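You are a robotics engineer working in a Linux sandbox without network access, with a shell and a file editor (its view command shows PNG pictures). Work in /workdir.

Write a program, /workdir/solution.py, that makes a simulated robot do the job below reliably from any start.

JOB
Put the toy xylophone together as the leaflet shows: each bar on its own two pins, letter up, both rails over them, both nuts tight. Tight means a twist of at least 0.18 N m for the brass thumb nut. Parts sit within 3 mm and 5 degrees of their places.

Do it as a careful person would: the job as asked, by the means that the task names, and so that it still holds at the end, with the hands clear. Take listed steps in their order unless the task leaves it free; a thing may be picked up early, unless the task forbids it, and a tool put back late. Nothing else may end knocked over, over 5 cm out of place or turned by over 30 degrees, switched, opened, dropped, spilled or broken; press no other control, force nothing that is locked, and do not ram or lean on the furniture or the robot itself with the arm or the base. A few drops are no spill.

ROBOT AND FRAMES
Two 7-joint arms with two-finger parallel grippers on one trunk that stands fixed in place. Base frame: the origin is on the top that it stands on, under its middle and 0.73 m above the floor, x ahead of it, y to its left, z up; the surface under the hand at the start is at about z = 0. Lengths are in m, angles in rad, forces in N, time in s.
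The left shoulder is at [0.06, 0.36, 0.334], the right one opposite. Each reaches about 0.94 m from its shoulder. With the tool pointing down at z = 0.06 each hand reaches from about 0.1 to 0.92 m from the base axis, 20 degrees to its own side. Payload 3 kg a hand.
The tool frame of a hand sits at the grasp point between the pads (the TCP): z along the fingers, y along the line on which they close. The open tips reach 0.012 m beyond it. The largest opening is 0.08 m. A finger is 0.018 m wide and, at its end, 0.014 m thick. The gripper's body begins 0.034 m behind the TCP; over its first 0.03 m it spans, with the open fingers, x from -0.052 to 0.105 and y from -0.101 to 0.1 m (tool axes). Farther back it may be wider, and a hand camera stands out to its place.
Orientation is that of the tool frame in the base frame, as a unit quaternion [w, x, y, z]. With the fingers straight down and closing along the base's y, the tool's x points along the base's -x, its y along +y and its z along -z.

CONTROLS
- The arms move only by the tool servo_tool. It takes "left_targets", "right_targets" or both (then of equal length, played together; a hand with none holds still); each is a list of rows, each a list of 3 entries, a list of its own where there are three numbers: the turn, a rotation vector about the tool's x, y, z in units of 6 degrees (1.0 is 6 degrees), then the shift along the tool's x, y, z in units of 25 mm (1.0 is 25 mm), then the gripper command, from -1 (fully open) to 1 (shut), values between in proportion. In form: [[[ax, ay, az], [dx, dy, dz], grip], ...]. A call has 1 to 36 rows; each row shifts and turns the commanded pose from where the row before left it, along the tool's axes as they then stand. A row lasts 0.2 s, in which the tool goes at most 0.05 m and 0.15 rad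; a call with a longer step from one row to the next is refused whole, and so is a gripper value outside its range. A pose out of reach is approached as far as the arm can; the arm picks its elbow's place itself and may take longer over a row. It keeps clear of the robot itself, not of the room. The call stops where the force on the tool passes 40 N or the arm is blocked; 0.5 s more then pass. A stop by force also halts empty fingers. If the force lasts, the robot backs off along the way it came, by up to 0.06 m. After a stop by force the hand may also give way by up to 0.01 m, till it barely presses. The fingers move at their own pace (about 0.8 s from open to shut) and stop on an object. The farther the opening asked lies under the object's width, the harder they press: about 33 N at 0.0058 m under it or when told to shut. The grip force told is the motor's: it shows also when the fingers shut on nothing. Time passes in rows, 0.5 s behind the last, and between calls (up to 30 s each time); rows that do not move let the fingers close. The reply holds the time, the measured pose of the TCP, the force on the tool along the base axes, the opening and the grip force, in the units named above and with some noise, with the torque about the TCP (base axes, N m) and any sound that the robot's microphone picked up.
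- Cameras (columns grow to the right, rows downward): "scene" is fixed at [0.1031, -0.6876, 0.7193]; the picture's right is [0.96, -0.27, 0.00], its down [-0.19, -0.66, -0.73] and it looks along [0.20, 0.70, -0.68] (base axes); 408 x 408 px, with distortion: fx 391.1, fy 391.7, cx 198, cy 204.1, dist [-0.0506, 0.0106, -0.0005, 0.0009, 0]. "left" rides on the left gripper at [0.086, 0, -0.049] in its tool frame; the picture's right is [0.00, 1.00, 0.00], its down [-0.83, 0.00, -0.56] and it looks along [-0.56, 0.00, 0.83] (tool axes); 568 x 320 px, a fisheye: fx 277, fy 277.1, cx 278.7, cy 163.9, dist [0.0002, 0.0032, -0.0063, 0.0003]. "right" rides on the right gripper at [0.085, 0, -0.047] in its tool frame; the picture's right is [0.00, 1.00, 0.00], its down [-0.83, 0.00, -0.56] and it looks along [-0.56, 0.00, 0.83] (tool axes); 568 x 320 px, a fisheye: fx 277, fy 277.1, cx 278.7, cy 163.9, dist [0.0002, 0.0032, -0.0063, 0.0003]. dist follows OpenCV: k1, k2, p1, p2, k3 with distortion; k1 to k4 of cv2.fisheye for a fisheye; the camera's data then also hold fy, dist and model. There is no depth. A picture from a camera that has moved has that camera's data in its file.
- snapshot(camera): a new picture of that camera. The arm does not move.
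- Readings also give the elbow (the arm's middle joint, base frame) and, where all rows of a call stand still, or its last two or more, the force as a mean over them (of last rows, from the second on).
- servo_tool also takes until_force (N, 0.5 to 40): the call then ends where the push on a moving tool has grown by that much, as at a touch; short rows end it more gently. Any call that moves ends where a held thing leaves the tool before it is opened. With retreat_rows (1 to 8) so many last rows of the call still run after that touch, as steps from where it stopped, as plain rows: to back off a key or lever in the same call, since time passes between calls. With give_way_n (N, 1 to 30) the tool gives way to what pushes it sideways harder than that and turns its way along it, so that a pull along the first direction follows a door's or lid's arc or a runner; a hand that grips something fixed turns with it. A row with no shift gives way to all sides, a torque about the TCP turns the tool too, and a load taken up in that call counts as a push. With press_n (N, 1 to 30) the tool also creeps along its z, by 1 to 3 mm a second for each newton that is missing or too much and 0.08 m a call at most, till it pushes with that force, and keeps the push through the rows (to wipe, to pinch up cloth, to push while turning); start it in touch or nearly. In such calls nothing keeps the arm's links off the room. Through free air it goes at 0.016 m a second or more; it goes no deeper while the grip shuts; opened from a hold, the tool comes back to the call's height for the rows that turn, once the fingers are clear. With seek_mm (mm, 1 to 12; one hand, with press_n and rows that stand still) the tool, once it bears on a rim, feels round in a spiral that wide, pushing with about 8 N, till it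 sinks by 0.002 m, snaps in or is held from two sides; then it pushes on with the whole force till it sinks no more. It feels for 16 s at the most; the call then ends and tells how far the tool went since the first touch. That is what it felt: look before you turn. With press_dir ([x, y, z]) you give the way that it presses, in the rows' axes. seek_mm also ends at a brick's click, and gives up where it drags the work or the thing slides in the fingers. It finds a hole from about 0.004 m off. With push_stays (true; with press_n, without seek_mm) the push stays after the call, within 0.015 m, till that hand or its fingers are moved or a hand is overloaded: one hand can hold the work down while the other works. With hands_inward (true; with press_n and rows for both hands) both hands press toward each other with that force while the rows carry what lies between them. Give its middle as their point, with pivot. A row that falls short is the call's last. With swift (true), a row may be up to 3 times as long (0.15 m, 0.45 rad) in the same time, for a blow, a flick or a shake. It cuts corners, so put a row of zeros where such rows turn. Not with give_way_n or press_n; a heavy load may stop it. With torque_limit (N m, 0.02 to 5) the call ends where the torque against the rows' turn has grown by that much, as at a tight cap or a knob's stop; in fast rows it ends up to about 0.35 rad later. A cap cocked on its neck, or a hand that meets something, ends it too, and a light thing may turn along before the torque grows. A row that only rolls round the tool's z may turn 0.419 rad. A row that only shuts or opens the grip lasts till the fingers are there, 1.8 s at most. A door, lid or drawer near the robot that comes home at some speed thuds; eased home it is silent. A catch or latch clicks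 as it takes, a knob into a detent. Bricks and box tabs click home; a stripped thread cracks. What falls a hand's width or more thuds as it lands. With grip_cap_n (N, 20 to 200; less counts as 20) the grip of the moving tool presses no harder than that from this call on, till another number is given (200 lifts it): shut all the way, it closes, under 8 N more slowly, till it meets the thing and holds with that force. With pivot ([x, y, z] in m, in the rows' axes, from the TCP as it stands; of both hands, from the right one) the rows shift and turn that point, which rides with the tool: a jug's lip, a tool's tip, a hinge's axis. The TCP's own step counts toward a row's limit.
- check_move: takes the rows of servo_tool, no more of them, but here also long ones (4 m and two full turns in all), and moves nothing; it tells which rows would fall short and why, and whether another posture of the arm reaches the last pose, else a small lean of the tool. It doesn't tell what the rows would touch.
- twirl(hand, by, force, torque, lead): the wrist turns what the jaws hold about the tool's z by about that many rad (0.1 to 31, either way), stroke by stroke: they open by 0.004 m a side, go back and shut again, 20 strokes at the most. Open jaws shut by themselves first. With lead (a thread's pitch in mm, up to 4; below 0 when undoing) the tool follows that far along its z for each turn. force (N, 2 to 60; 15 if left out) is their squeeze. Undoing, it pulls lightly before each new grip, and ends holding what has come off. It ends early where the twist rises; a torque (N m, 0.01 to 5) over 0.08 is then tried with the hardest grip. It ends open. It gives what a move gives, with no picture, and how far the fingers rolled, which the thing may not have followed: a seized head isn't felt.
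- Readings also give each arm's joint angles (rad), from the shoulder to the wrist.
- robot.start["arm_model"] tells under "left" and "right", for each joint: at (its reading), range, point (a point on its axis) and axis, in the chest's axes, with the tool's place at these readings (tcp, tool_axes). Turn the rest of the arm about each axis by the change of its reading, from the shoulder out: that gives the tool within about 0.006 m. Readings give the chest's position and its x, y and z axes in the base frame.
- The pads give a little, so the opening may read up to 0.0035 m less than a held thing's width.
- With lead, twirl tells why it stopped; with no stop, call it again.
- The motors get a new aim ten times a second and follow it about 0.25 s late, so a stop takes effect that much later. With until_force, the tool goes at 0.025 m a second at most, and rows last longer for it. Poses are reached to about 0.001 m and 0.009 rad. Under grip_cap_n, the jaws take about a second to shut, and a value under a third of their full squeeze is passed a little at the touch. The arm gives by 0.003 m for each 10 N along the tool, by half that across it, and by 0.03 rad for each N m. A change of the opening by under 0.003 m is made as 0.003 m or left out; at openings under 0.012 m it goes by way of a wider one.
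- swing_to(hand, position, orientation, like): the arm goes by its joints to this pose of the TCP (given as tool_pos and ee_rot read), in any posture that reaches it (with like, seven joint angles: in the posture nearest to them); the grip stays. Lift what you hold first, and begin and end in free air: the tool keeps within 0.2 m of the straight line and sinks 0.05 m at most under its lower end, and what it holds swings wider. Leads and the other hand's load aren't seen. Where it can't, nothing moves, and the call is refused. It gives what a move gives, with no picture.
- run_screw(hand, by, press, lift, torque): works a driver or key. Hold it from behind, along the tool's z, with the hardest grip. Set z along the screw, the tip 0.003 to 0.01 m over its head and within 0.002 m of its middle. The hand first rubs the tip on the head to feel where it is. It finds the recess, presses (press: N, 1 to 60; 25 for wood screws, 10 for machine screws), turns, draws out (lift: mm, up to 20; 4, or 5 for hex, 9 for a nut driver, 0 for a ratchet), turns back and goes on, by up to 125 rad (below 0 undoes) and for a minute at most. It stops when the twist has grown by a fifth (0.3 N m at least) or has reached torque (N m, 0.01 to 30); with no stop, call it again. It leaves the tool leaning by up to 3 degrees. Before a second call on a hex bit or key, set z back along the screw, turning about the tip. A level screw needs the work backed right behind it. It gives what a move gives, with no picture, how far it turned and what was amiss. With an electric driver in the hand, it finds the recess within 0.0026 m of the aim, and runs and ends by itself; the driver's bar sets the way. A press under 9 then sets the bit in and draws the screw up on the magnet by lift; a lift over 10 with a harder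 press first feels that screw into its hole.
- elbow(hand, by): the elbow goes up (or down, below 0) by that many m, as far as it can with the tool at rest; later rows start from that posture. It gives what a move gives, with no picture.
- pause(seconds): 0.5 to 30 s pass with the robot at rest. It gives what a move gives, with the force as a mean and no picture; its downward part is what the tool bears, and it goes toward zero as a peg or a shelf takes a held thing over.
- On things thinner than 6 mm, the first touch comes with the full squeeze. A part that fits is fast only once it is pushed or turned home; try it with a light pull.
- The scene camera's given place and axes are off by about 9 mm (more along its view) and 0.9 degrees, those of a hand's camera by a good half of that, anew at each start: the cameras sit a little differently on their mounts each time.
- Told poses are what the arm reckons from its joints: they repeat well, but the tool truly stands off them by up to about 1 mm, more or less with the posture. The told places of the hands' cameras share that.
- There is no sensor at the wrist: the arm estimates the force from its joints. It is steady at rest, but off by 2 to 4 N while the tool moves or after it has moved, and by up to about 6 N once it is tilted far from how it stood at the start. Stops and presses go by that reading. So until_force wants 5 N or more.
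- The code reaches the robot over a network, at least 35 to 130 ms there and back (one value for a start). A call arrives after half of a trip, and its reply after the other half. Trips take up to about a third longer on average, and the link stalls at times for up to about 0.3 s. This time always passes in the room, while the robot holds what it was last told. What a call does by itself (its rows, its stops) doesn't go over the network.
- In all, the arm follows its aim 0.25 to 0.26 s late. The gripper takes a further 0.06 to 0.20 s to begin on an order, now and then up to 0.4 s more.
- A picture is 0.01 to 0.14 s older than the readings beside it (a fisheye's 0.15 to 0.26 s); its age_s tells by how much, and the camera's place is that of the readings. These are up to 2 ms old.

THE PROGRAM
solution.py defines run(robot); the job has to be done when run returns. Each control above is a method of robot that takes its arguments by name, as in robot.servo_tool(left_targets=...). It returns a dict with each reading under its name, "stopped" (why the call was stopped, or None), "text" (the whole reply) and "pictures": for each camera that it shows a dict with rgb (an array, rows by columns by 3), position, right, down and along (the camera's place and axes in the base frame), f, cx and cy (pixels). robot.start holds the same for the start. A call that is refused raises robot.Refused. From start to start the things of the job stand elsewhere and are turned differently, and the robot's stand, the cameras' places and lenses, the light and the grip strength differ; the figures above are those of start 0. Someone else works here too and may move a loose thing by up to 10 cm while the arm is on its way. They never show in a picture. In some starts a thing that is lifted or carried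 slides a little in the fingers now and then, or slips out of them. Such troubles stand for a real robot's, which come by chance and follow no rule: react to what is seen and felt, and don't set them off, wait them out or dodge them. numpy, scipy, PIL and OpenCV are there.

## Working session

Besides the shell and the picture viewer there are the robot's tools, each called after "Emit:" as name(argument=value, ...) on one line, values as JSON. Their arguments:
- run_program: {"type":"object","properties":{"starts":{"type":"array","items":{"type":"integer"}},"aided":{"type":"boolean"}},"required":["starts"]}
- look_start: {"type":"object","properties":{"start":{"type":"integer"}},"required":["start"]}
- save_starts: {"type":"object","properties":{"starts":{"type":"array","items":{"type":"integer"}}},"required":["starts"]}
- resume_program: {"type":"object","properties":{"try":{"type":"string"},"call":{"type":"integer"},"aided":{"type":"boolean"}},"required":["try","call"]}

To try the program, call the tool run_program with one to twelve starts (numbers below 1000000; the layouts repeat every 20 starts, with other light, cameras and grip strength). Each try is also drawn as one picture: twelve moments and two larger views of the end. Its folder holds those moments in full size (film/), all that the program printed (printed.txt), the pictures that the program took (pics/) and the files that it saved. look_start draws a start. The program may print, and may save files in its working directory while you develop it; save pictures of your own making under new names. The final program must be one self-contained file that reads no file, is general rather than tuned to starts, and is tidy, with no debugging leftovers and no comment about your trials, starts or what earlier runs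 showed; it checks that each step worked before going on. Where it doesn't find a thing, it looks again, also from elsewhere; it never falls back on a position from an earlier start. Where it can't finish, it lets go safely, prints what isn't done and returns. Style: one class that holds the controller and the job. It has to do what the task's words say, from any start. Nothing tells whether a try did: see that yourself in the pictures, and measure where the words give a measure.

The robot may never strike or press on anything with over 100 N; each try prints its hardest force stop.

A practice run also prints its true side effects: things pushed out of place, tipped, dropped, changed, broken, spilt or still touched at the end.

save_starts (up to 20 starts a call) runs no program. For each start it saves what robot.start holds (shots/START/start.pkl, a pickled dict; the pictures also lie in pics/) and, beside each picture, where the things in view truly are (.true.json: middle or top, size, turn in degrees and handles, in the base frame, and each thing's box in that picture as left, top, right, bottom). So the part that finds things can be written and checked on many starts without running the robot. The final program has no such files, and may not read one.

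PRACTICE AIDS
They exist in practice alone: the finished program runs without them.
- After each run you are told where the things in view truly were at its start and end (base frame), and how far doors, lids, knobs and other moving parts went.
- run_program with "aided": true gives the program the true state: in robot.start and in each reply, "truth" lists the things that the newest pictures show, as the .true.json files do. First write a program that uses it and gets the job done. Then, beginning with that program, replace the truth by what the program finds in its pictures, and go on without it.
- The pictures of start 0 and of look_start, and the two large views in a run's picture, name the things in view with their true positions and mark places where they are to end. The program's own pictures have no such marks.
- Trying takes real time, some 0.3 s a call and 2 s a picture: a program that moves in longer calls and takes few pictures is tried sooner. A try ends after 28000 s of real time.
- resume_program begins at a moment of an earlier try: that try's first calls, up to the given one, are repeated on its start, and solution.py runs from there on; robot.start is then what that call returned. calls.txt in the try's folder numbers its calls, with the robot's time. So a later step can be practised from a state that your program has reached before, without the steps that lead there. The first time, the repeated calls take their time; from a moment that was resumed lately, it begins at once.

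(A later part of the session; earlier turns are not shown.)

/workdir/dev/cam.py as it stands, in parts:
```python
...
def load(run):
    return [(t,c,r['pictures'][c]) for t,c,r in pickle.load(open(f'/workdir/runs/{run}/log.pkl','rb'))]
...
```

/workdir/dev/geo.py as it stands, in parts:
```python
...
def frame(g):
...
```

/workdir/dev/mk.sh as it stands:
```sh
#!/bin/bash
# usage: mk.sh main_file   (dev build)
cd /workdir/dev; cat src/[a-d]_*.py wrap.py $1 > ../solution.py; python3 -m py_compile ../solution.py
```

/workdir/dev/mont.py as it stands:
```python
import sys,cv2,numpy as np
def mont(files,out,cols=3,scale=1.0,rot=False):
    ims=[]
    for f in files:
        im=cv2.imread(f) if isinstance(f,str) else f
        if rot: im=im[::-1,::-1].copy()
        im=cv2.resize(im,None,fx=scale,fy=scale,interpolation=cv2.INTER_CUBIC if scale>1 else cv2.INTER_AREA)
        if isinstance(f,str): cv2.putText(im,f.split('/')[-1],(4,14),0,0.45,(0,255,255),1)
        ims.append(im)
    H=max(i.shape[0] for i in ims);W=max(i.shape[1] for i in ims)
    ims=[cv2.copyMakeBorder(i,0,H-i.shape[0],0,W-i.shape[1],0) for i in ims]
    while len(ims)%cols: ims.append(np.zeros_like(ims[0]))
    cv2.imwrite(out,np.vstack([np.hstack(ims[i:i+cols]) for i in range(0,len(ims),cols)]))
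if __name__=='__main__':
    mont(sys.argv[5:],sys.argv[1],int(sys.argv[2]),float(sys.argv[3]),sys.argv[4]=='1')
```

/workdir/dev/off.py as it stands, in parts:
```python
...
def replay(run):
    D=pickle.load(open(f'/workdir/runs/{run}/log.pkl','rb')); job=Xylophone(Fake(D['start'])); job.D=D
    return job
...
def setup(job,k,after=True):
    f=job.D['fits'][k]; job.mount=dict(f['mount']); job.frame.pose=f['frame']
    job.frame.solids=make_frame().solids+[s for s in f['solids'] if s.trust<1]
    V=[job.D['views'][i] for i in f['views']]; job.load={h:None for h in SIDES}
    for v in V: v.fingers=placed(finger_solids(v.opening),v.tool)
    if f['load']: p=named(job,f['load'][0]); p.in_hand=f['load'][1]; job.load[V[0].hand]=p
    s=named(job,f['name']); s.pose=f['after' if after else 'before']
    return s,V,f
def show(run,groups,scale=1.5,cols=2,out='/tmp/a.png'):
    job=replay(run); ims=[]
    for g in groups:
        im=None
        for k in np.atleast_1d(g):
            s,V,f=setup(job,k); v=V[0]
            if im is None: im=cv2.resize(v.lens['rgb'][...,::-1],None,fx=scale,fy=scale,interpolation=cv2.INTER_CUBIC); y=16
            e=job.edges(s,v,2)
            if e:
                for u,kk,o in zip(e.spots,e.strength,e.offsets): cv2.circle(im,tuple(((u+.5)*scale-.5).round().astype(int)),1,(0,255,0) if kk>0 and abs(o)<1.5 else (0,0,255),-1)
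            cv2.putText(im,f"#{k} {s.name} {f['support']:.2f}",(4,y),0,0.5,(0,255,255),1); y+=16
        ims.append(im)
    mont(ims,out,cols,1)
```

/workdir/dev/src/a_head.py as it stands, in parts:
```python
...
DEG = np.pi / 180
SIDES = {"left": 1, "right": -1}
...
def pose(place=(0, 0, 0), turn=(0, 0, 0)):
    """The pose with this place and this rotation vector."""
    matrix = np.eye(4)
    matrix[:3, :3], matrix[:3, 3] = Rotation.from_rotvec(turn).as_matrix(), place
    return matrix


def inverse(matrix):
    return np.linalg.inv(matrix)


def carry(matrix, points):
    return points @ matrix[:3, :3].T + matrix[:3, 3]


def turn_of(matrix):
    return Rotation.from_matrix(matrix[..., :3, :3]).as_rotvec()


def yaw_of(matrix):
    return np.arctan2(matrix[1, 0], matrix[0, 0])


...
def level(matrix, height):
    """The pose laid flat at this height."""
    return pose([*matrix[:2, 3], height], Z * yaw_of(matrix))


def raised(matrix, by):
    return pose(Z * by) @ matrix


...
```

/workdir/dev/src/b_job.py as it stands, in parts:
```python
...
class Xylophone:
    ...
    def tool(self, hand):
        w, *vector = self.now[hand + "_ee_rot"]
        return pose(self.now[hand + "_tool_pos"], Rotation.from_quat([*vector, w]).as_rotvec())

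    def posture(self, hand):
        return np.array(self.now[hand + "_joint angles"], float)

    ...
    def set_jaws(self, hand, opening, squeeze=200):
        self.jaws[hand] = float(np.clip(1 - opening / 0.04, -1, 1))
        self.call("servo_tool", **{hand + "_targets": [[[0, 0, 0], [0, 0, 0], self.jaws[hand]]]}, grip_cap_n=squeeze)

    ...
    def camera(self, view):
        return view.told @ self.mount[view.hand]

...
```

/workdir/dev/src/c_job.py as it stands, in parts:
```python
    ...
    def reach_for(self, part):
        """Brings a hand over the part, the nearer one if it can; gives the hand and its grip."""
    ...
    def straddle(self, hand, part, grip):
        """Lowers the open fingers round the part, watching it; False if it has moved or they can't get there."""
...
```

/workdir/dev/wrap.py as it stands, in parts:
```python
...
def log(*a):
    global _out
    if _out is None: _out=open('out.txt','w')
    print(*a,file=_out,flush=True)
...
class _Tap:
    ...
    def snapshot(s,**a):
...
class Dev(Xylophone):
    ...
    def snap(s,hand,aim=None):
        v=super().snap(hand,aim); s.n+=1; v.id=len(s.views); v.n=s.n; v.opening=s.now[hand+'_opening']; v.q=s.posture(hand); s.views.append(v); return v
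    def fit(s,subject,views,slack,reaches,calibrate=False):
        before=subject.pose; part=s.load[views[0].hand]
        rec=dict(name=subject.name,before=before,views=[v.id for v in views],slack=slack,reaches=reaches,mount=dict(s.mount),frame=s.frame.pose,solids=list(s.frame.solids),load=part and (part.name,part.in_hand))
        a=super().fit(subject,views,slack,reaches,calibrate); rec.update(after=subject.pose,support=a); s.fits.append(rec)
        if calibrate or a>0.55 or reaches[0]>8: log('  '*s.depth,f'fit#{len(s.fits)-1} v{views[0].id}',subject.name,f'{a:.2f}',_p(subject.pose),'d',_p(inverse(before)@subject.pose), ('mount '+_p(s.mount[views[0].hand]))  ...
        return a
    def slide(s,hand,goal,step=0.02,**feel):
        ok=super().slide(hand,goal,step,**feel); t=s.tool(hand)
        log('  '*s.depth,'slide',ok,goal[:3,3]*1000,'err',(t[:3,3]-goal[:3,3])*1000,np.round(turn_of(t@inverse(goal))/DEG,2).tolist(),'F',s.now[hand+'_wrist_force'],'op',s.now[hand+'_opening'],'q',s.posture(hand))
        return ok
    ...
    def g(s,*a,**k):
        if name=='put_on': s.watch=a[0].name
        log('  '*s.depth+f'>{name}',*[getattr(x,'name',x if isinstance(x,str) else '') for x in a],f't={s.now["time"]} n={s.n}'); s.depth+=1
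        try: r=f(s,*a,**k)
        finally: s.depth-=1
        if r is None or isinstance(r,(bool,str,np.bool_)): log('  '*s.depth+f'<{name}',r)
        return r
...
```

```bash
cd /workdir/dev; python3 sum2.py 030_start1 | grep "^1796" | cut -c250-900; cd ../runs/030_start1; sed -n '2366,2400p' out.txt | grep -v TRUTH | cut -c1-200 | head -24; cd /workdir/dev; python3 - <<'E'
from off import *
job=replay('030_start1'); V=job.D['views']
ids=[v.id for v in V if 1537<v.n<=1562]; print(ids)
mont([V[i].lens['rgb'][...,::-1] for i in ids[:4]],'/tmp/a.png',2,1)
E
```

```text
0 e287) pick SETDOWN lower-FAIL lower-FAIL lower-FAIL lower-FAIL M@2302(0.96 z36 t0 e287) pick DROP M@2401(0.87 z36 t0 e135) pick SETDOWN lower-FAIL M@2508(0.92 z36 t0 e157) pick SETDOWN lower-FAIL M@2613(0.97 z36 t0 e163) pick-FAIL M@2704(0.97 z36 t0 e163) pick-FAIL M@2795(0.97 z36 t0 e163) pick DROP M@2893(0.97 z36 t0 e153) pick placed |inspect
     fit#1047 v257 keeper rail 0.49 [ 290.8 -395.9  109.3] r[ 0.1 -0.2  1.1] d [-0.6  0.2 -0.1] r[-0.  -0.4 -0.2] 
     fit#1048 v257 keeper rail 0.53 [ 291.4 -395.9  109.1] r[ 0.1 -0.2  1.1] d [-0.   0.2 -0.3] r[-0.  -0.3 -0.2] 
  <pick right
  >place right keeper rail t=3024.8 n=1554
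    >line_up right keeper rail t=3024.8 n=1554
   DROPPED keeper rail [ 395.5 -133.6  119.1]
       travel right None [ 395.5 -133.6  119.1] q [-1.  -0.4  1.9  2.7  1.3  0.2 -2.3] risk [1.2] calls 8 cpu 2.5
    <line_up None
  <place False
  >measure keeper rail t=3036.2 n=1562
     travel right 8 [ 419.5 -183.2  224.9] q [-0.8 -0.9  1.3  2.6  1.   1.1 -2.3] risk [0.1] calls 2 cpu 0.8
     travel right 0 [ 347.1 -109.1  224.8] q [-0.6 -1.1  1.3  2.6  1.1  1.3  0.4] risk [0.1] calls 2 cpu 0.8
     travel right 8 [374.2 -82.8 224.6] q [-0.7 -1.   1.3  2.5  1.1  1.2  1.1] risk [0.] calls 1 cpu 0.7
     fit#1049 v258 keeper rail 0.05 [ 396.6 -132.9  113.7] r[  3.4 -14.  111. ] d [0.1 0.  0.2] r[ 8.2 -7.   1.8] 
     fit#1050 v258 keeper rail 0.33 [ 395.1 -139.8   18.7] r[-40.5  24.3 -65.6] d [-6.  -3.6  3.5] r[-44.5  -0.9  -0.6] 
     fit#1051 v258 keeper rail 0.85 [ 398.2 -139.    13.8] r[ 74.4 -52.9 -52.1] d [-5.8 -1.1 -1. ] r[57.2 -0.6  0.7] 
     fit#1052 v258 keeper rail 0.77 [ 395.2 -139.9   18.7] r[-41.   24.8 -65.5] d [-5.9 -4.8  1.2] r[-15.1  -0.6  -0.7] 
     fit#1053 v258 keeper rail 0.85 [ 398.5 -138.9   13.8] r[ 76.  -53.9 -51.5] d [-5.8 -1.3 -0.6] r[29.  -0.3  0.8] 
     fit#1054 v258 keeper rail 0.85 [ 399.2 -138.6   13.8] r[-75.5  48.6 -56.4] d [-5.8  1.5 -0.1] r[-25.1  -0.2  -0.9] 
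     fit#1055 v258 keeper rail 0.85 [ 398.8 -138.8   13.8] r[ 78.1 -55.3 -50.6] d [-5.8 -1.4 -0.2] r[ 1.5 -0.1  0.9] 
     fit#1056 v258 keeper rail 0.33 [ 394.7 -138.8   18.2] r[-41.5  24.4 -65.7] d [-2.1 -3.6  3. ] r[-45.3  -1.3  -0.8] 
     fit#1057 v258 keeper rail 0.87 [ 398.1 -138.7   13.8] r[ 74.4 -52.9 -52.1] d [-1.1 -1.1 -1.1] r[57.2 -0.6  0.8] 
     fit#1058 v258 keeper rail 0.01 [ 399.2 -139.1   16.8] r[-29.2  17.  -66.8] d [-0.2 -0.3  1.6] r[-1.8 -0.5 -0.2] 
     fit#1059 v258 keeper rail 0.87 [ 398.3 -138.6   13.8] r[ 76.  -53.9 -51.5] d [-1.1 -1.3 -0.6] r[29.  -0.4  0.9] 
[255, 256, 257]
```

View /tmp/a.png

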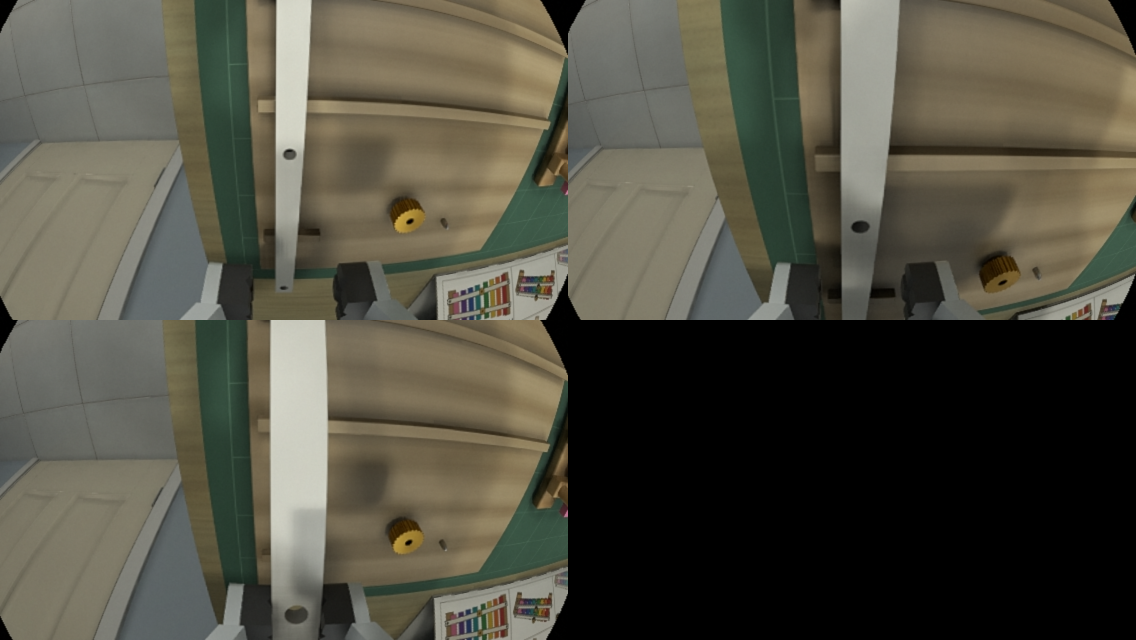

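```bash
cd /workdir/dev; cat > m11.py <<'E'
def main(job):
    D=_pk.load(open('/workdir/runs/030_start1/log.pkl','rb')); job.mount=D['mount']
    job.frame.pose=[f for f in D['fits'] if f['name']=='frame'][-1]['after']; job.leaflet.pose=D['leaflet']
    rail=job.rails[0]; rail.pose=D['fits'][793]['before']; job.watch='rail'
    def rep(tag,hand):
        job.snap(hand); t=job.tool(hand)
        r=min((x for x in job.robot.truth if 'rail' in x['name']),key=lambda x:np.linalg.norm(np.array(x['centre'])-t[:3,3]))
        print(tag,(t[:3,3]*1000).round(),r['centre'],r['tilt'],job.now[hand+'_wrist_force'],job.posture(hand))
    grips=job.grips
    job.grips=lambda p:[g for g in grips(p) if (p.pose@g.pose)[0,0]>0]
    hand,grip=job.reach_for(rail)
    print(hand,job.straddle(hand,rail,grip)); job.load[hand],rail.in_hand,rail.width=rail,inverse(grip.pose),grip.width
    job.set_jaws(hand,0); rep('shut',hand)
    for k in range(8):
        job.slide(hand,raised(job.tool(hand),0.011),step=0.012); rep(k,hand)
    job.robot.snapshot(camera='scene')
E
./mk.sh m11.py
```

```text
(no output)
```

Emit:
run_program(starts=[1], aided=true)

```text
start 1: the program ran to its end; ended at 39 s after 41 calls; force stops 0; side effects: xylo rail2 is still touched; picture: runs/031_start1/film.png
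truly, at the start (base frame, m): xylophone frame middle [0.264, 0.009, 0.035], turned -88.0 degrees; blue tone bar middle [0.242, 0.225, 0.021], turned -90.0 degrees; red tone bar middle [0.242, 0.275, 0.021], turned -90.0 degrees; pink tone bar middle [0.242, 0.325, 0.021], turned -90.0 degrees; yellow tone bar middle [0.242, 0.375, 0.021], turned -90.0 degrees; keeper rail middle [0.3, 0.425, 0.021], turned 0.0 degrees; green tone bar middle [0.229, -0.195, 0.021], turned -89.0 degrees; purple tone bar middle [0.23, -0.245, 0.021], turned -89.0 degrees; orange tone bar middle [0.231, -0.295, 0.021], turned -89.0 degrees; teal tone bar middle [0.232, -0.345, 0.021], turned -89.0 degrees; keeper rail middle [0.291, -0.393, 0.021], turned 1.0 degrees; brass thumb nut middle [0.405, 0.32, 0.017], turned 151.0 degrees; brass thumb nut middle [0.348, -0.301, 0.017], turned 15.0 degrees; xylophone leaflet middle [0.573, -0.001, 0.133], turned -91.0 degrees; pale parts board middle [0.284, -0.294, 0.01], turned -89.0 degrees
truly, at the end (base frame, m): xylophone frame middle [0.264, 0.009, 0.035], turned -88.0 degrees; blue tone bar middle [0.242, 0.225, 0.021], turned -90.0 degrees; red tone bar middle [0.242, 0.275, 0.021], turned -90.0 degrees; pink tone bar middle [0.242, 0.325, 0.021], turned -90.0 degrees; yellow tone bar middle [0.242, 0.375, 0.021], turned -90.0 degrees; keeper rail middle [0.3, 0.425, 0.021], turned 0.0 degrees; green tone bar middle [0.229, -0.195, 0.021], turned -89.0 degrees; purple tone bar middle [0.23, -0.245, 0.021], turned -89.0 degrees; orange tone bar middle [0.231, -0.295, 0.021], turned -89.0 degrees; teal tone bar middle [0.232, -0.345, 0.021], turned -89.0 degrees; keeper rail middle [0.291, -0.394, 0.107], turned 2.0 degrees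; brass thumb nut middle [0.405, 0.32, 0.017], turned 151.0 degrees; brass thumb nut middle [0.348, -0.301, 0.017], turned 15.0 degrees; pale parts board middle [0.284, -0.294, 0.01], turned -89.0 degrees; buggy wing middle [0.4, 0.6, 0.043], turned -90.0 degrees; buggy aerial middle [0.4, 0.655, 0.058], turned -90.0 degrees
right True
shut [ 290. -394.   26.] [0.291, -0.394, 0.021] 0 [0.7, -0.1, 1.5] [-0.1  0.3  0.2  2.8  2.1 -0.1  1.1]
0 [ 290. -394.   37.] [0.291, -0.394, 0.031] 1 [0.7, 1.5, -0.7] [-0.3  0.3  0.5  2.8  2.1 -0.1  1.2]
1 [ 290. -394.   48.] [0.291, -0.394, 0.043] 5 [0.9, 0.8, -1.5] [-0.6  0.3  0.7  2.8  2.1 -0.2  1.1]
2 [ 290. -394.   59.] [0.291, -0.394, 0.053] 9 [0.4, -1.3, 0.0] [-0.8  0.3  0.9  2.8  2.2 -0.3  1. ]
3 [ 290. -395.   70.] [0.291, -0.395, 0.065] 13 [-0.9, -1.1, -0.7] [-0.9  0.3  1.   2.8  2.3 -0.3  0.9]
4 [ 290. -394.   81.] [0.291, -0.394, 0.075] 18 [0.4, -0.6, -0.4] [-1.   0.3  1.1  2.8  2.4 -0.3  0.8]
5 [ 290. -394.   92.] [0.291, -0.394, 0.086] 22 [0.6, -0.3, -2.1] [-1.2  0.2  1.2  2.8  2.5 -0.4  0.7]
6 [ 290. -395.  103.] [0.291, -0.395, 0.097] 24 [0.8, -1.3, -0.4] [-1.3  0.2  1.3  2.8  2.5 -0.4  0.6]
7 [ 290. -394.  113.] [0.291, -0.394, 0.107] 25 [0.2, -1.8, -1.4] [-1.4  0.2  1.5  2.7  2.6 -0.4  0.5]
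done: [] t 38.6 calls 40 pics 11 cpu 5 []
```

```bash
cd /workdir; python3 - <<'E'
import json,glob,numpy as np
for s in range(20):
    f=glob.glob(f'shots/{s}/pics/*scene*.true.json')
    if not f: f=glob.glob(f'shots/{s}/**/*.true.json',recursive=True)
    out=set()
    for g in glob.glob(f'shots/{s}/**/*.true.json',recursive=True):
        t=json.load(open(g)); t=t.get('things',t) if isinstance(t,dict) else t
        for x in t:
            if 'rail' in x['name'] or 'tone' in x['name']:
                c=np.array(x['centre']); y=np.radians(x['yaw'] if 'rail' in x['name'] else x['yaw']+90); d=np.array([np.cos(y),np.sin(y),0]); L=max(x['size'])/2
                e=min((c+d*L,c-d*L),key=lambda p:p[0]); r=np.hypot(e[0]-0.06,abs(e[1])-0.36)
                if r<0.11: out.add((x['name'].split()[0],round(e[0]*1000),round(e[1]*1000),round(r*1000)))
    print(s,sorted(out,key=lambda o:o[3]))
E
cd dev; python3 - <<'E'
from off import *
job=replay('031_start1'); V=job.D['views']
import glob
f=sorted(glob.glob('/workdir/runs/031_start1/pics/*scene*.png'))[-1]
a=cv2.imread(f); b=cv2.resize(a[150:400,200:408],None,fx=2.56,fy=2.56,interpolation=cv2.INTER_CUBIC)
c=cv2.resize(V[0].lens['rgb'][...,::-1][220:320,200:380],None,fx=3.2,fy=3.2,interpolation=cv2.INTER_CUBIC)
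d=cv2.resize(V[2].lens['rgb'][...,::-1][220:320,200:380],None,fx=3.2,fy=3.2,interpolation=cv2.INTER_CUBIC)
cv2.imwrite('/tmp/a.png',np.hstack([b[:640],np.vstack([c,d])]))
E
```

```text
0 []
1 [('keeper', 136, -396, 84), ('keeper', 145, 425, 107)]
2 []
3 []
4 []
5 []
6 []
7 []
8 []
9 []
10 []
11 []
12 [('keeper', 144, 360, 84), ('orange', 156, -344, 97), ('keeper', 124, -443, 105), ('teal', 164, -394, 109)]
13 []
14 []
15 []
16 []
17 []
18 []
19 []
```

View /tmp/a.png

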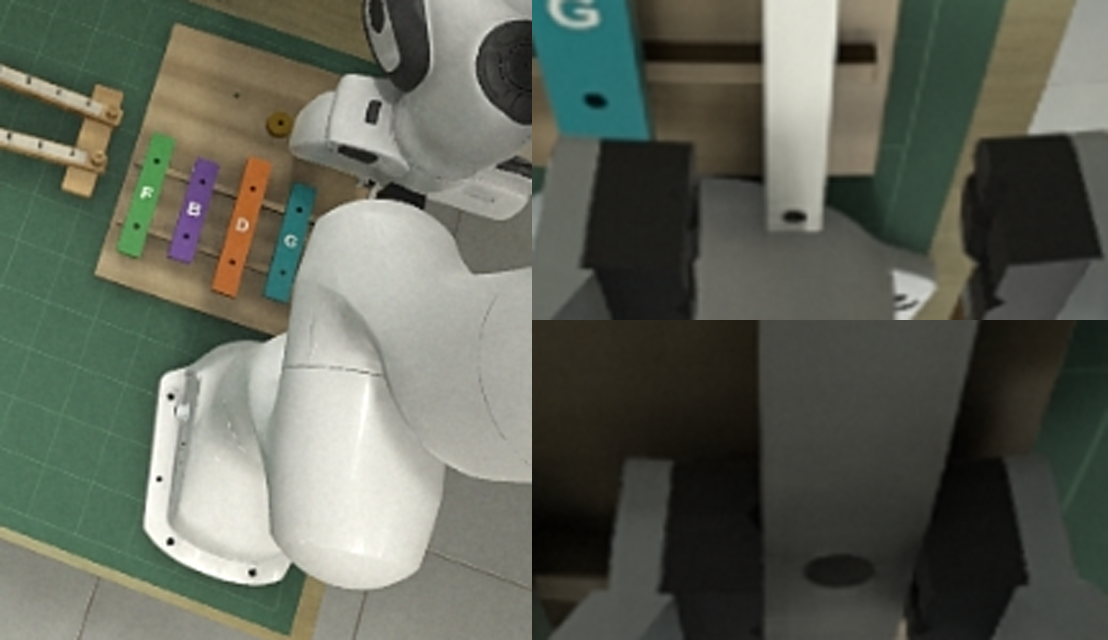

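```bash
cd /workdir/runs; f(){ sed -n "$2" $1/out.txt | awk '/>pick/{p=1} p{print} /<pick/{p=0} /set_down/{print}' | grep -v "TRUTH\|reach_for" | cut -c1-215; }; f 030_start12 '185,400p'; echo; f 030_start1 '382,510p'
```

```text
  >pick orange bar t=297.9 n=184
       swing 0 tilt 54 54 0 rot 71 z 0.31 0.11 0.11 dev 0.05 [ 0.8 -0.4 -0.6  2.6  2.   0.1  0.6] [ 0.4  0.2 -0.4  0.3  0.7 -0.4  0.2] [ 235. -348.  115.] err 0.24
       swing 1 tilt 34 34 31 rot 29 z 0.19 0.16 0.16 dev 0.00 [-0.3 -0.   0.2  2.6  2.2 -0.  -0.7] [-0.4  0.1  0.5 -0.   0.  -0.  -0.5] [ 481.5 -439.1  163.8] err 0.42
       travel right 27 [ 287.2 -351.3  114.7] q [-1.4  0.3  1.6  2.8  2.4 -0.5 -2.1] risk [1.3] calls 14 cpu 21.3
     fit#99 v32 orange bar 0.95 [ 229.4 -344.1   19.5] r[ -0.9   0.2 176.3] d [-3.5 -3.6  0.3] r[ 0.   0.6 -0.1] 
     slide True [ 290.8 -348.1   64.5] err [-0.3  0.4  0.5] [-0.11, 0.0, -0.07] F [1.0, -0.1, 1.2] op 0.038 q [-0.8  0.3  1.1  2.8  2.1 -0.3 -1.7]
     fit#100 v33 orange bar 0.95 [ 228.4 -344.1   19.1] r[ -0.8  -0.  176.3] d [ 1.   0.1 -0.5] r[-0.   0.6  0. ] 
     slide True [ 289.7 -348.1   29.1] err [ 0.3  0.4 -0.3] [0.45, -0.13, 0.0] F [3.0, 0.1, 2.2] op 0.038 q [ 0.2  0.3  0.2  2.9  2.  -0.1 -1.6]
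     slide True [ 290.  -347.7  115. ] err [0.1 0.7 0.5] [-0.35, -0.22, 0.35] F [0.6, 0.7, -0.5] op 0.0232 q [-1.3  0.4  1.6  2.8  2.3 -0.5 -2. ]
     fit#101 v34 orange bar 0.30 [ 229.9 -343.2  105.4] r[ -0.8  -0.3 176.3] d [-1.1 -0.1  0.4] r[-0.1  0.3 -0.3] 
     fit#102 v34 orange bar 0.28 [ 228.8 -343.2  105.6] r[ -1.3  -0.3 176.3] d [ 0.  -0.1  0.5] r[-0.1  0.6 -0.4] 
     fit#103 v34 orange bar 0.20 [ 227.9 -344.   116. ] r[ 11.1  -0.6 176.1] d [-0.   0.8  0.1] r[-0.1  2.6 -0.2] 
     fit#104 v34 orange bar 0.42 [ 231.7 -342.3   93.8] r[-15.3   0.2 176. ] d [ 0.  -1.1 -0.7] r[-0.  -0.3 -0. ] 
     fit#105 v34 orange bar 0.03 [ 229.2 -343.3  127.3] r[ 24.9  -1.  175. ] d [0.  0.  0.6] r[-0.1  3.6  0. ] 
     fit#106 v34 orange bar 0.49 [ 236.4 -342.7   83.5] r[-27.4   0.5 174.2] d [ 0.  -0.9 -1.2] r[-0.  -2.4 -0.4] 
     fit#107 v34 orange bar 0.16 [ 231.7 -343.4  136.9] r[ 46.3  -1.7 170.6] d [ 0.  -0.  -0.3] r[-0.1 -0.6 -0. ] 
     fit#108 v34 orange bar 0.42 [ 242.2 -344.    75.6] r[-44.5   1.3 171.5] d [-0.   0.1 -0.2] r[ 0.  -1.1  0.4] 
     fit#109 v34 orange bar 0.09 [ 239.3 -343.9  151.3] r[ 66.8  -2.1 163.9] d [-0.  -0.  -0.2] r[0.  0.4 0. ] 
     fit#110 v34 orange bar 0.22 [ 253.8 -345.7   64.7] r[-67.2   2.  164. ] d [-0.   1.1  0.2] r[-0.  -0.7  0.4] 
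  <pick right
  >set_down right t=356.4 n=212
  <set_down None
  >pick orange bar t=414.5 n=242
       travel right 5 [ 233.4 -344.3  115.1] q [ 1.  -0.1 -0.7  2.9  2.8 -0.4  0.8] risk [2.5] calls 4 cpu 9.3
     fit#130 v38 orange bar 0.92 [ 233.8 -347.5   19.6] r[-2.9 -0.  -5.9] d [ 3.8 -2.6 -1.4] r[ 0.1 -0.2 -0.2] 
     NOTE right hand out of reach, approached as far as the arm can row 1 (row 1: the arm would meet the robot's body; short by 0.004 m and 0.0 rad)
     slide False [ 237.1 -347.8   64.6] err [-3.3  3.1 43.9] [-2.75, 0.14, -0.05] F [0.9, 0.3, 0.6] op 0.0384 q [ 1.  -0.1 -0.8  2.9  2.8 -0.3  0.7]
     slide True [ 233.8 -344.7  115. ] err [-0.1 -0.1 -0.3] [0.0, 0.0, -0.0] F [1.8, 0.8, 0.5] op 0.0384 q [ 1.  -0.1 -0.7  2.9  2.8 -0.4  0.7]
  <pick None
  >pick orange bar t=477.3 n=267
       travel right 3 [ 238.8 -345.5  115.1] q [ 1.2 -0.1 -0.9  2.9  2.7 -0.4  0.8] risk [2.2] calls 4 cpu 9.3
     fit#150 v42 orange bar 0.91 [ 233.9 -347.4   19.6] r[-2.  -0.2 -5.9] d [ 4.2 -2.4 -1.1] r[ 0.1  0.5 -0.1] 
     NOTE right hand out of reach, approached as far as the arm can row 1 (row 1: the arm would meet the robot's body; short by 0.008 m and 0.0 rad)
     slide False [ 243.2 -348.4   64.6] err [-3.2  2.6 48.4] [-2.32, -0.45, 0.06] F [2.0, 2.4, 1.1] op 0.0384 q [ 1.2 -0.1 -0.9  2.9  2.7 -0.4  0.8]
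  <pick None
  >pick orange bar t=537.5 n=291
       swing 0 tilt 54 54 2 rot 127 z 0.25 0.12 0.12 dev 0.05 [ 1.6 -0.5 -1.   2.6  1.8  0.2 -0.1] [-0.2  0.3 -0.1  0.2  0.9 -0.6  1. ] [ 256.1 -346.5  115.5] err 0.25
       travel right 1 [ 225.8 -343.9  114.3] q [ 1.  -0.2 -0.6  2.9  2.7 -0.3  0.8] risk [2.9] calls 10 cpu 17.1
     fit#170 v46 orange bar 0.93 [ 233.5 -347.5   19.8] r[-1.9 -0.3 -5.9] d [ 4.  -2.8 -1. ] r[ 0.1  0.8 -0.1] 
     STOP servo_tool stopped in row 3 (right hand): the arm was blocked (arm near the robot's body); the commanded pose is now the 
     NOTE right hand out of reach, approached as far as the arm can row 2 (row 2: the arm would meet the robot's body; short by 0.006 m and 0.0 rad)
     slide False [ 230.2 -347.1   64.8] err [-3.6  3.4 40.6] [-1.77, -0.94, 0.14] F [0.8, 0.3, -1.0] op 0.0384 q [ 1.  -0.1 -0.7  2.9  2.8 -0.3  0.8]
     slide True [ 226.6 -343.7  115. ] err [-0.4 -0.4  0.3] [0.0, -0.0, 0.0] F [1.4, 2.2, -1.3] op 0.0384 q [ 1.  -0.2 -0.7  2.9  2.7 -0.4  0.8]
  <pick None
  >pick orange bar t=609.3 n=322
       travel right 0 [ 230.5 -343.5  114.9] q [ 0.5 -0.   0.1  2.9  2.7 -0.4  1. ] risk [1.8] calls 5 cpu 5.7
     fit#190 v50 orange bar 0.86 [ 233.3 -347.3   19.9] r[-11.8   0.1  -5.9] d [ 3.2 -1.5 -1.9] r[ 0.5 -0.1 -0.1] 
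     slide True [ 233.8 -338.1   63.9] err [-0.2  0.8 -0.1] [0.17, -0.13, 0.26] F [0.6, 1.2, 1.3] op 0.0384 q [ 0.6  0.2  0.   2.9  2.4 -0.2  1.5]
     fit#191 v51 orange bar 0.86 [ 232.8 -346.6   19.5] r[-11.3   0.   -5.6] d [-0.5  0.7 -0.3] r[ 0.4 -0.1  0.3] 
     slide True [ 232.9 -344.6   29.3] err [ 0.3 -0.2 -0.6] [-0.26, 0.08, -0.03] F [-0.6, 1.6, 2.1] op 0.0384 q [ 1.   0.4 -0.3  2.9  2.3 -0.1  1.6]
     slide True [ 233.2 -344.8  115. ] err [ 0.3 -0.7  0.6] [-0.01, -0.15, -0.33] F [1.1, 0.3, -0.2] op 0.0232 q [ 0.4 -0.   0.1  2.9  2.7 -0.4  1. ]
     fit#192 v52 orange bar 0.66 [ 231.8 -349.2  106.6] r[-11.7  -3.9  -5.4] d [-1.5 -2.   0.5] r[ 0.1 -4.   0.2] 
  <pick right

  >pick yellow bar t=529.8 n=319
       swing 0 tilt 50 50 0 rot 65 z 0.27 0.12 0.12 dev 0.04 [ 0.7 -0.3 -0.7  2.6  2.   0.1  0.4] [ 0.4  0.1 -0.3  0.3  0.7 -0.4  0.2] [237.8 375.3 115. ] err 0.24
       swing 0 tilt 27 27 0 rot 30 z 0.14 0.11 0.11 dev 0.01 [-1.3  0.2  1.5  2.6  2.2 -0.1  0.8] [-0.4  0.1  0.5  0.3  0.1 -0.3  0.1] [249.9 375.3 115. ] err 0.11
       travel left 29 [299.5 375.4 114.9] q [-1.3  0.2  1.4  2.7  2.7 -0.4  0.5] risk [1.2] calls 21 cpu 26.4
     fit#195 v59 yellow bar 0.97 [241.4 375.1  20.3] r[ 0.1 -0.  -0.2] d [ 0.5 -0.2  0.5] r[ 0.  -0.1  0. ] 
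     slide True [299.9 374.9  65.3] err [-0.5 -0.5 -0.3] [-0.11, 0.0, -0.26] F [-1.4, 0.2, 2.2] op 0.0378 q [-0.7  0.3  0.9  2.8  2.3 -0.3  1. ]
     fit#196 v60 yellow bar 0.97 [241.7 375.5  20.6] r[ 0.  -0.4 -0.2] d [0.3 0.3 0.3] r[ 0.  -0.4 -0. ] 
     slide True [300.2 375.2  30.6] err [ 0.6  0.7 -0.1] [-0.23, 0.12, 0.33] F [-1.9, 2.1, 2.5] op 0.0378 q [-0.2  0.3  0.4  2.8  2.1 -0.1  1.3]
     STOP servo_tool stopped in row 6 (left hand): the held thing left the tool; the commanded pose is now the measured one
     slide False [300.7 375.8 115. ] err [ -0.3   0.1 -24.6] [0.23, -0.11, -0.11] F [-0.1, 0.0, 0.0] op 0.0 q [-1.1  0.3  1.2  2.7  2.4 -0.4  0.8]
     slide True [300.3 376.  115. ] err [0.3 0.1 0.2] [0.11, -0.0, -0.0] F [-0.6, 0.3, 1.0] op 0.031 q [-1.3  0.2  1.4  2.7  2.6 -0.4  0.6]
  <pick None
  >pick yellow bar t=628.8 n=370
       swing 0 tilt 33 33 2 rot 84 z 0.16 0.11 0.12 dev 0.02 [-1.8  0.   1.7  2.6  2.   0.1 -0.1] [-0.   0.3  0.2  0.3  0.5 -0.5  1. ] [251.4 380.6 115. ] err 0.24
       travel left 14 [267.8 382.8 114.8] q [-1.7  0.3  1.8  2.8  2.5 -0.4 -2.3] risk [1.6] calls 11 cpu 17.1
     fit#216 v64 yellow bar 0.97 [252.  380.7  20.1] r[-1.6 -0.   5.7] d [0.5 0.3 0.4] r[ 0.2  0.2 -0. ] 
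     NOTE left hand out of reach, approached as far as the arm can row 4 (row 4: the arm would meet the robot's body; short by 0.008 m and 0.0 rad)
     slide False [268.3 382.3  65.1] err [-0.4 -0.2 17.5] [-0.8, -0.04, -0.04] F [-1.7, 0.5, 1.6] op 0.0379 q [-1.2  0.2  1.3  2.9  2.3 -0.3 -2.1]
     slide True [267.9 382.1 115. ] err [ 0.2 -0.6  0.4] [0.35, -0.21, 0.0] F [-0.4, 0.5, 1.1] op 0.0379 q [-1.7  0.2  1.8  2.8  2.5 -0.4 -2.4]
  <pick None
  >pick yellow bar t=703.7 n=402
       swing 0 tilt 33 33 2 rot 85 z 0.16 0.11 0.11 dev 0.02 [-1.8 -0.   1.8  2.6  2.1  0.1 -0.2] [-0.1  0.3  0.2  0.3  0.4 -0.5  1. ] [248.1 380.6 115. ] err 0.26
       travel left 17 [309.4 386.6 115.1] q [-1.3  0.2  1.3  2.7  2.7 -0.4  0.6] risk [1.2] calls 10 cpu 17.1
     fit#236 v68 yellow bar 0.97 [251.4 380.8  20.3] r[-1.6 -0.3  5.7] d [0.1 0.2 0.5] r[ 0.2 -0.1 -0. ] 
     slide True [309.6 386.6  65.3] err [-0.7  0.1 -0. ] [0.13, -0.22, 0.06] F [0.9, 0.3, 2.2] op 0.0379 q [-0.8  0.3  0.9  2.7  2.3 -0.3  1. ]
     fit#237 v69 yellow bar 0.96 [251.7 380.8  20.4] r[ 0.  -0.4  5.7] d [ 0.3 -0.   0. ] r[-0.  -0.4  0. ] 
     STOP servo_tool stopped in row 9 (left hand): the force on the tool changed by as much as was asked; the commanded pose now li
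     slide False [309.9 386.6  30.4] err [0.3 1.  7.2] [-0.01, 0.23, -0.06] F [0.4, 1.3, 3.1] op 0.0379 q [-0.5  0.3  0.6  2.7  2.1 -0.2  1.2]
     slide True [310.2 387.6 115. ] err [ 0.2 -0.6  0.1] [0.11, 0.01, -0.0] F [-0.2, 1.3, -0.3] op 0.0379 q [-1.2  0.2  1.3  2.7  2.6 -0.5  0.6]
  <pick None
  >pick yellow bar t=778.9 n=436
       travel left 7 [267.7 381.9 115. ] q [-1.7  0.3  1.8  2.8  2.5 -0.4  0.8] risk [1.3] calls 4 cpu 4.6
     fit#257 v73 yellow bar 0.97 [251.3 380.7  20.2] r[-1.  -0.3  5.6] d [-0.1  0.3  0.4] r[ 0.1 -0.1 -0. ] 
     slide True [267.6 382.3  65.2] err [-0.4  0.3 -0.8] [-0.01, 0.11, -0.14] F [-1.3, 1.9, 3.6] op 0.0379 q [-0.9  0.2  1.1  2.9  2.2 -0.2  1.2]
     fit#258 v74 yellow bar 0.97 [251.4 380.5  20.3] r[-0.  -0.2  5.7] d [ 0.1 -0.2  0.2] r[-0.  -0.2  0. ] 
```

```bash
cd /workdir/dev; cat > t25.py <<'E'
from off import *
run=sys.argv[1]; job=replay(run); F=job.D['fits']; V=job.D['views']
cal=[i for i,f in enumerate(F) if f['name']=='frame' and len(f['views'])>2]
for k in cal: print(k,V[F[k]['views'][0]].hand,round(F[k]['support'],2),F[k]['after'][:3,3]*1000,yaw_of(F[k]['after'])/DEG)
for h in SIDES: M=job.D['mount'][h]; print(h,M[:3,3]*1000,turn_of(M)/DEG)
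good=max(cal,key=lambda k:F[k]['support']); FP=level(F[good]['after'],0)
seen=set()
for k,f in enumerate(F):
    if f['name']!='frame' or k<cal[0]: continue
    for i in f['views']:
        if i in seen or len(seen)>int(sys.argv[2]): continue
        seen.add(i); s,_,_=setup(job,k); v=V[i]; job.mount=dict(job.D['mount']); s.pose=FP
        a=job.fit(s,[v],(8,8,8,2,2,2),(12,8,5,3,3))
        d=s.pose@inverse(FP); c=job.camera(v); aim=c[:3,3]+c[:3,2]*(0.03-c[2,3])/c[2,2]
        e=carry(d,aim)-aim
        print(i,v.hand[0],f'{a:.2f}','err base',(e*1000).round(1),'cam',(e@c[:3,:3]*1000).round(1),'rot',(turn_of(d)/DEG).round(1),'yaw',round(yaw_of(v.tool)/DEG),'h',round(c[2,3]*1000),v.q.round(1))
E
python3 t25.py 030_start12 22
```

```text
1 left 0.89 [259.39 -39.14   0.01] -88.95652803739361
2 right 0.71 [258.81 -38.83  -0.  ] -88.89429807399706
left [-3.45 -2.63  6.49] [0.34 0.31 0.4 ]
right [-2.3  -3.89  1.77] [ 0.03 -0.22  0.04]
1 l 0.91 err base [ 0.  -0.1 -0.2] cam [-0.1  0.   0.2] rot [ 0.   0.1 -0. ] yaw 165 h 212 [0.8 0.4 0.2 2.1 0.2 1.  0.6]
2 l 0.84 err base [-0.  -0.1  0.4] cam [ 0.   0.1 -0.4] rot [-0.  -0.1 -0.1] yaw -105 h 213 [-0.3 -0.8  1.5  2.7  1.3  1.   1.4]
3 l 0.90 err base [-0.1 -0.1 -0.2] cam [ 0.  -0.   0.2] rot [0.1 0.  0. ] yaw 15 h 212 [-0.2  0.8  1.4  2.3 -1.1  1.  -0.9]
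4 l 0.86 err base [0.  0.1 0.3] cam [ 0.  -0.1 -0.3] rot [-0.1  0.2 -0. ] yaw 75 h 213 [-0.1  0.9  1.4  2.3 -1.   1.5  0.1]
5 r 0.91 err base [-0.6  0.6  0.2] cam [ 0.8 -0.3 -0.2] rot [ 0.   0.1 -0. ] yaw -165 h 218 [0.4 0.  0.4 2.6 0.2 0.9 0.3]
6 r 0.89 err base [-0.5 -0.9 -0.3] cam [ 0.3 -1.  -0.1] rot [ 0.  -0.1 -0. ] yaw -105 h 217 [ 0.5 -0.   0.5  2.6 -0.   0.7 -0.2]
7 r 0.86 err base [-0.6  0.3 -0.2] cam [-0.1  0.5  0.5] rot [0.1 0.4 0.1] yaw -15 h 216 [-0.2 -1.1  1.4  2.8  1.2  1.  -2.7]
8 r 0.88 err base [-0.7  3.8  0.9] cam [ 0.3 -3.6 -1.5] rot [-0.1  0.3  0.2] yaw 105 h 218 [-0.4 -0.8  1.5  2.8  1.7  1.1  1.1]
28 l 0.92 err base [-0.6 -0.2 -0.5] cam [0.2 0.2 0.8] rot [-0.1 -0.2  0.1] yaw 2 h 161 [-0.3 -0.9  1.6  2.8  1.3  0.9 -3. ]
29 l 0.89 err base [-0.6 -0.3 -0.3] cam [0.3 0.3 0.5] rot [ 0.  0. -0.] yaw 1 h 124 [-0.5 -0.8  1.8  2.8  1.4  0.8 -3.1]
30 l 0.89 err base [-0.8 -0.4 -0.4] cam [0.4 0.4 0.8] rot [0.1 0.  0. ] yaw 1 h 113 [-0.5 -0.8  1.8  2.8  1.4  0.8 -3.1]
31 l 0.75 err base [-0.7 -0.1 -0.2] cam [0.1 0.5 0.6] rot [-0.1 -0.3  0. ] yaw 1 h 158 [-0.3 -0.8  1.6  2.8  1.3  0.9 -3. ]
59 l 0.89 err base [ 0.2  0.3 -0.2] cam [0.3 0.1 0.3] rot [-0.1  0.2 -0.1] yaw -179 h 158 [-0.4 -0.8  1.6  2.7  1.2  0.8  0.2]
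60 l 0.81 err base [-0.1  0.4 -0.1] cam [ 0.4 -0.1  0. ] rot [ 0.1 -0.   0. ] yaw -178 h 122 [-0.6 -0.8  1.8  2.7  1.3  0.8  0.1]
61 l 0.80 err base [ 0.1  0.5 -0.3] cam [ 0.5 -0.1  0.3] rot [ 0.2 -0.2 -0. ] yaw -179 h 113 [-0.6 -0.8  1.9  2.7  1.3  0.8  0.1]
62 l 0.82 err base [-0.1  0.5 -0.2] cam [ 0.5 -0.2  0.1] rot [-0.1  0.2 -0. ] yaw -179 h 157 [-0.4 -0.7  1.6  2.7  1.2  0.8  0.2]
72 l 0.89 err base [-0.2 -0.5 -0. ] cam [0.5 0.1 0.1] rot [-0.  -0.1  0. ] yaw 1 h 157 [-0.6  1.   1.5  2.7 -1.3  1.1 -1.1]
73 l 0.90 err base [-0.3 -0.6 -0.3] cam [0.6 0.1 0.4] rot [0. 0. 0.] yaw 1 h 119 [-0.5  1.   1.4  2.6 -1.5  1.  -1.1]
74 l 0.79 err base [-0.3 -0.5 -0.2] cam [0.5 0.2 0.3] rot [0.1 0.  0. ] yaw 1 h 110 [-0.5  1.   1.3  2.6 -1.5  1.  -1.1]
75 l 0.80 err base [-0.4  0.3 -0.3] cam [-0.3  0.2  0.5] rot [-0.  -0.  -0.1] yaw 1 h 156 [-0.6  1.   1.5  2.7 -1.3  1.1 -1.1]
98 r 0.87 err base [-0.1  1.6 -0.3] cam [-1.6 -0.1  0.2] rot [-0.1  0.3  0.1] yaw 2 h 160 [-0.5 -0.6  1.7  2.7  1.   0.7 -2.8]
99 r 0.83 err base [0.4 1.6 0.3] cam [-1.6 -0.2 -0.5] rot [0.  0.2 0.1] yaw 2 h 122 [-0.7 -0.6  1.9  2.6  1.1  0.6 -2.9]
100 r 0.86 err base [0.6 1.6 0.1] cam [-1.6 -0.4 -0.5] rot [0.1 0.1 0. ] yaw 2 h 112 [-0.7 -0.6  2.   2.6  1.2  0.6 -2.9]
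```

```bash
cd /workdir/dev; python3 sum2.py 030_start1 | grep "^3005" | cut -c200-900; cd ../runs/030_start1; sed -n '3155,3215p' out.txt | grep "fit#" | cut -c1-170 | head -12;  sed -n '3215,3275p' out.txt | grep -v ">\|<" | cut -c1-170 | head -24
```

```text
M@3272(0.89 z13 t90 e0) pick SETDOWN M@3331(0.83 z13 t90 e0) pick SETDOWN M@3390(0.88 z13 t90 e0) pick SETDOWN M@3448(0.86 z13 t90 e1) pick SETDOWN M@3507(0.81 z13 t90 e1) pick SETDOWN M@3566(0.83 z13 t90 e1) pick SETDOWN M@3625(0.88 z13 t90 e1) pick SETDOWN M@3684(0.88 z13 t90 e1) pick SETDOWN M@3743(0.83 z13 t90 e1) pick SETDOWN M@3802(0.87 z13 t90 e0) pick SETDOWN M@3861(0.96 z9 t0 e1) UNFINISHED the thumb nut can't be brought to its place
     fit#1373 v325 thumb nut 0.81 [370.9  18.3  12.8] r[-125.9    2.4  126.4] d [ 0.3 -0.   0.2] r[ 0.1  0.2 -0. ] 
     fit#1374 v326 thumb nut 0.76 [369.9  18.9  12.4] r[-126.     2.6  126.1] d [ 0.4 -0.5  1. ] r[ 0.2  0.2 -0. ] 
     fit#1375 v327 thumb nut 0.81 [369.6  17.8 107.6] r[-127.4    3.6  124.5] d [ 0.1  0.2 -0.2] r[ 0.   1.4 -0. ] 
     fit#1376 v329 thumb nut 0.21 [390.1 -14.1  15.7] r[-94.7  38.4 109.7] d [-2.   2.  -0.6] r[11.9  2.4  0. ] 
     fit#1377 v329 thumb nut 0.46 [378.4 -22.2   8. ] r[ 9.9 12.1 -0. ] d [-1.4  1.6 -2.5] r[ 9.9 12.1 -0. ] 
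     fit#1378 v329 thumb nut 0.39 [378.8 -22.9  14.5] r[  0.1 178.7   5.2] d [1.  0.9 1.1] r[-3.3 -1.2  0. ] 
     fit#1379 v329 thumb nut 0.48 [377.6 -23.5   9.8] r[-9.4 30.6  3.6] d [ 0.4  0.3 -1.4] r[ -9.9 -10.3   0.1] 
     fit#1380 v329 thumb nut 0.47 [377.5 -23.9   9.8] r[-7.1 32.7 28.1] d [ 0.6  1.  -1.3] r[ 1.9 -7.9 -0.5] 
     fit#1381 v329 thumb nut 0.43 [378.1 -24.3  11.3] r[-24.4  33.9  58.9] d [0.2 1.2 0.3] r[-4.1 -1.4 -0. ] 
     fit#1382 v329 thumb nut 0.43 [379.1 -24.6  11. ] r[-39.   27.8  88. ] d [0.7 0.7 0.4] r[-7.4  1.5  0.1] 
     fit#1383 v329 thumb nut 0.44 [379.2 -24.5  11.1] r[-51.2  29.8 111.2] d [1.1 0.9 0.8] r[0.2 8.5 0. ] 
     fit#1384 v329 thumb nut 0.46 [379.8 -23.1  10.3] r[-47.7   6.6 145.3] d [ 2.1 -0.6  0.6] r[-4.6 -5.6 -0. ] 
       travel right 0 [378.9 -21.5 115.2] q [-0.5  0.9  1.3  2.3 -1.1  1.2 -1. ] risk [0.2] calls 1 cpu 0.3
      TRUTH [('frame', [0.264, 0.009, 0.035], 0, -88.0), ('nut', [0.382, -0.024, 0.013], 90, -120.0), ('nut', [0.347, -0.301, 0.017], 0, 15.0)]
     fit#1403 v332 thumb nut 0.84 [380.9 -24.3  13.1] r[-110.7   29.6  110.2] d [0.2 0.1 0.5] r[-0.1  0.   0. ] 
     slide True [379.5 -13.3  54.5] err [ 0.2  0.  -0.4] [0.01, -0.1, -0.11] F [0.1, 0.7, -0.1] op 0.0391 q [-0.3  1.   1.2  2.2 -1.2  1.1 -1. ]
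      TRUTH [('frame', [0.264, 0.009, 0.035], 0, -88.0), ('nut', [0.382, -0.024, 0.013], 90, -120.0), ('nut', [0.347, -0.301, 0.017], 0, 15.0)]
     fit#1404 v333 thumb nut 0.83 [380.6 -24.1  12.8] r[-111.    29.7  109.9] d [ 0.3 -0.   0.4] r[ 0.   0.3 -0. ] 
     slide True [378.2 -20.9  20.1] err [0.4 0.5 0.4] [-0.24, 0.03, -0.09] F [-0.7, 0.7, 0.7] op 0.0391 q [-0.3  1.   1.1  2.2 -1.3  1.1 -0.9]
     slide True [378.6 -20.5 115. ] err [-1.3 -0.5 -0.1] [0.08, -0.14, 0.02] F [0.4, -0.3, -1.8] op 0.0248 q [-0.5  0.9  1.3  2.3 -1.1  1.2 -1. ]
      TRUTH [('frame', [0.264, 0.009, 0.035], 0, -88.0), ('nut', [0.381, -0.025, 0.107], 90, -120.0), ('nut', [0.347, -0.301, 0.017], 0, 15.0)]
     fit#1405 v334 thumb nut 0.79 [380.3 -24.7 107.9] r[-111.9   30.1  109.2] d [-0.4  0.4 -0.3] r[-0.   0.7  0. ] 
     travel right 0 [343.6 -59.7 224.7] q [-0.9  0.9  1.7  2.4 -0.7  1.3  1.3] risk [0.] calls 3 cpu 1.1
      TRUTH [('frame', [0.264, 0.009, 0.035], 0, -88.0), ('nut', [0.338, -0.06, 0.218], 105, 85.0), ('nut', [0.347, -0.301, 0.017], 0, 15.0)]
       travel right 0 [384.  -77.2 114.9] q [-0.8  1.1  1.5  2.5 -1.3  1.1 -1.6] risk [1.] calls 3 cpu 2.1
       slide True [384.1 -77.1  35.3] err [-0.   0.1 -1. ] [-0.11, 0.11, 0.34] F [0.1, 1.3, 0.2] op 0.0248 q [-0.7  1.1  1.2  2.5 -1.5  1.  -1.5]
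       STOP servo_tool stopped in row 8 (right hand): the force on the tool changed by as much as was asked; the commanded pose now l
       slide False [384.1 -77.1  19.3] err [-0.4  0.1  1.6] [-0.11, 0.11, 0.34] F [0.6, 1.2, 1.0] op 0.0248 q [-0.7  1.1  1.2  2.4 -1.6  1.  -1.5]
     slide True [383.7 -77.  115. ] err [ 0.6 -0.4  0.5] [0.0, -0.11, 0.0] F [1.0, 0.3, -0.1] op 0.0316 q [-0.8  1.   1.4  2.5 -1.3  1.1 -1.6]
     travel right 8 [386.2 -76.7 125.4] q [-0.9  1.   1.5  2.5 -1.3  1.  -0.5] risk [0.1] calls 1 cpu 0.7
      TRUTH [('frame', [0.264, 0.009, 0.035], 0, -88.0), ('nut', [0.386, -0.079, 0.013], 90, -90.0), ('nut', [0.347, -0.301, 0.017], 0, 15.0)]
     travel right 8 [388.1 -76.5 124.6] q [-0.8  0.9  1.5  2.5 -1.2  1.   1.1] risk [0.] calls 1 cpu 0.7
      TRUTH [('frame', [0.264, 0.009, 0.035], 0, -88.0), ('nut', [0.386, -0.079, 0.013], 90, -90.0), ('nut', [0.347, -0.301, 0.017], 0, 15.0)]
     travel right 0 [386.5 -79.1 125.2] q [-0.9  1.   1.5  2.5 -1.3  1.1 -2.7] risk [0.1] calls 2 cpu 0.7
      TRUTH [('frame', [0.264, 0.009, 0.035], 0, -88.0), ('nut', [0.386, -0.079, 0.013], 90, -90.0), ('nut', [0.347, -0.301, 0.017], 0, 15.0)]
     fit#1406 v336 thumb nut 0.89 [385.8 -78.9  13.3] r[-121.1  -13.   121.2] d [-0.1  1.5  1.3] r[-1.   4.1 -0. ] 
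```

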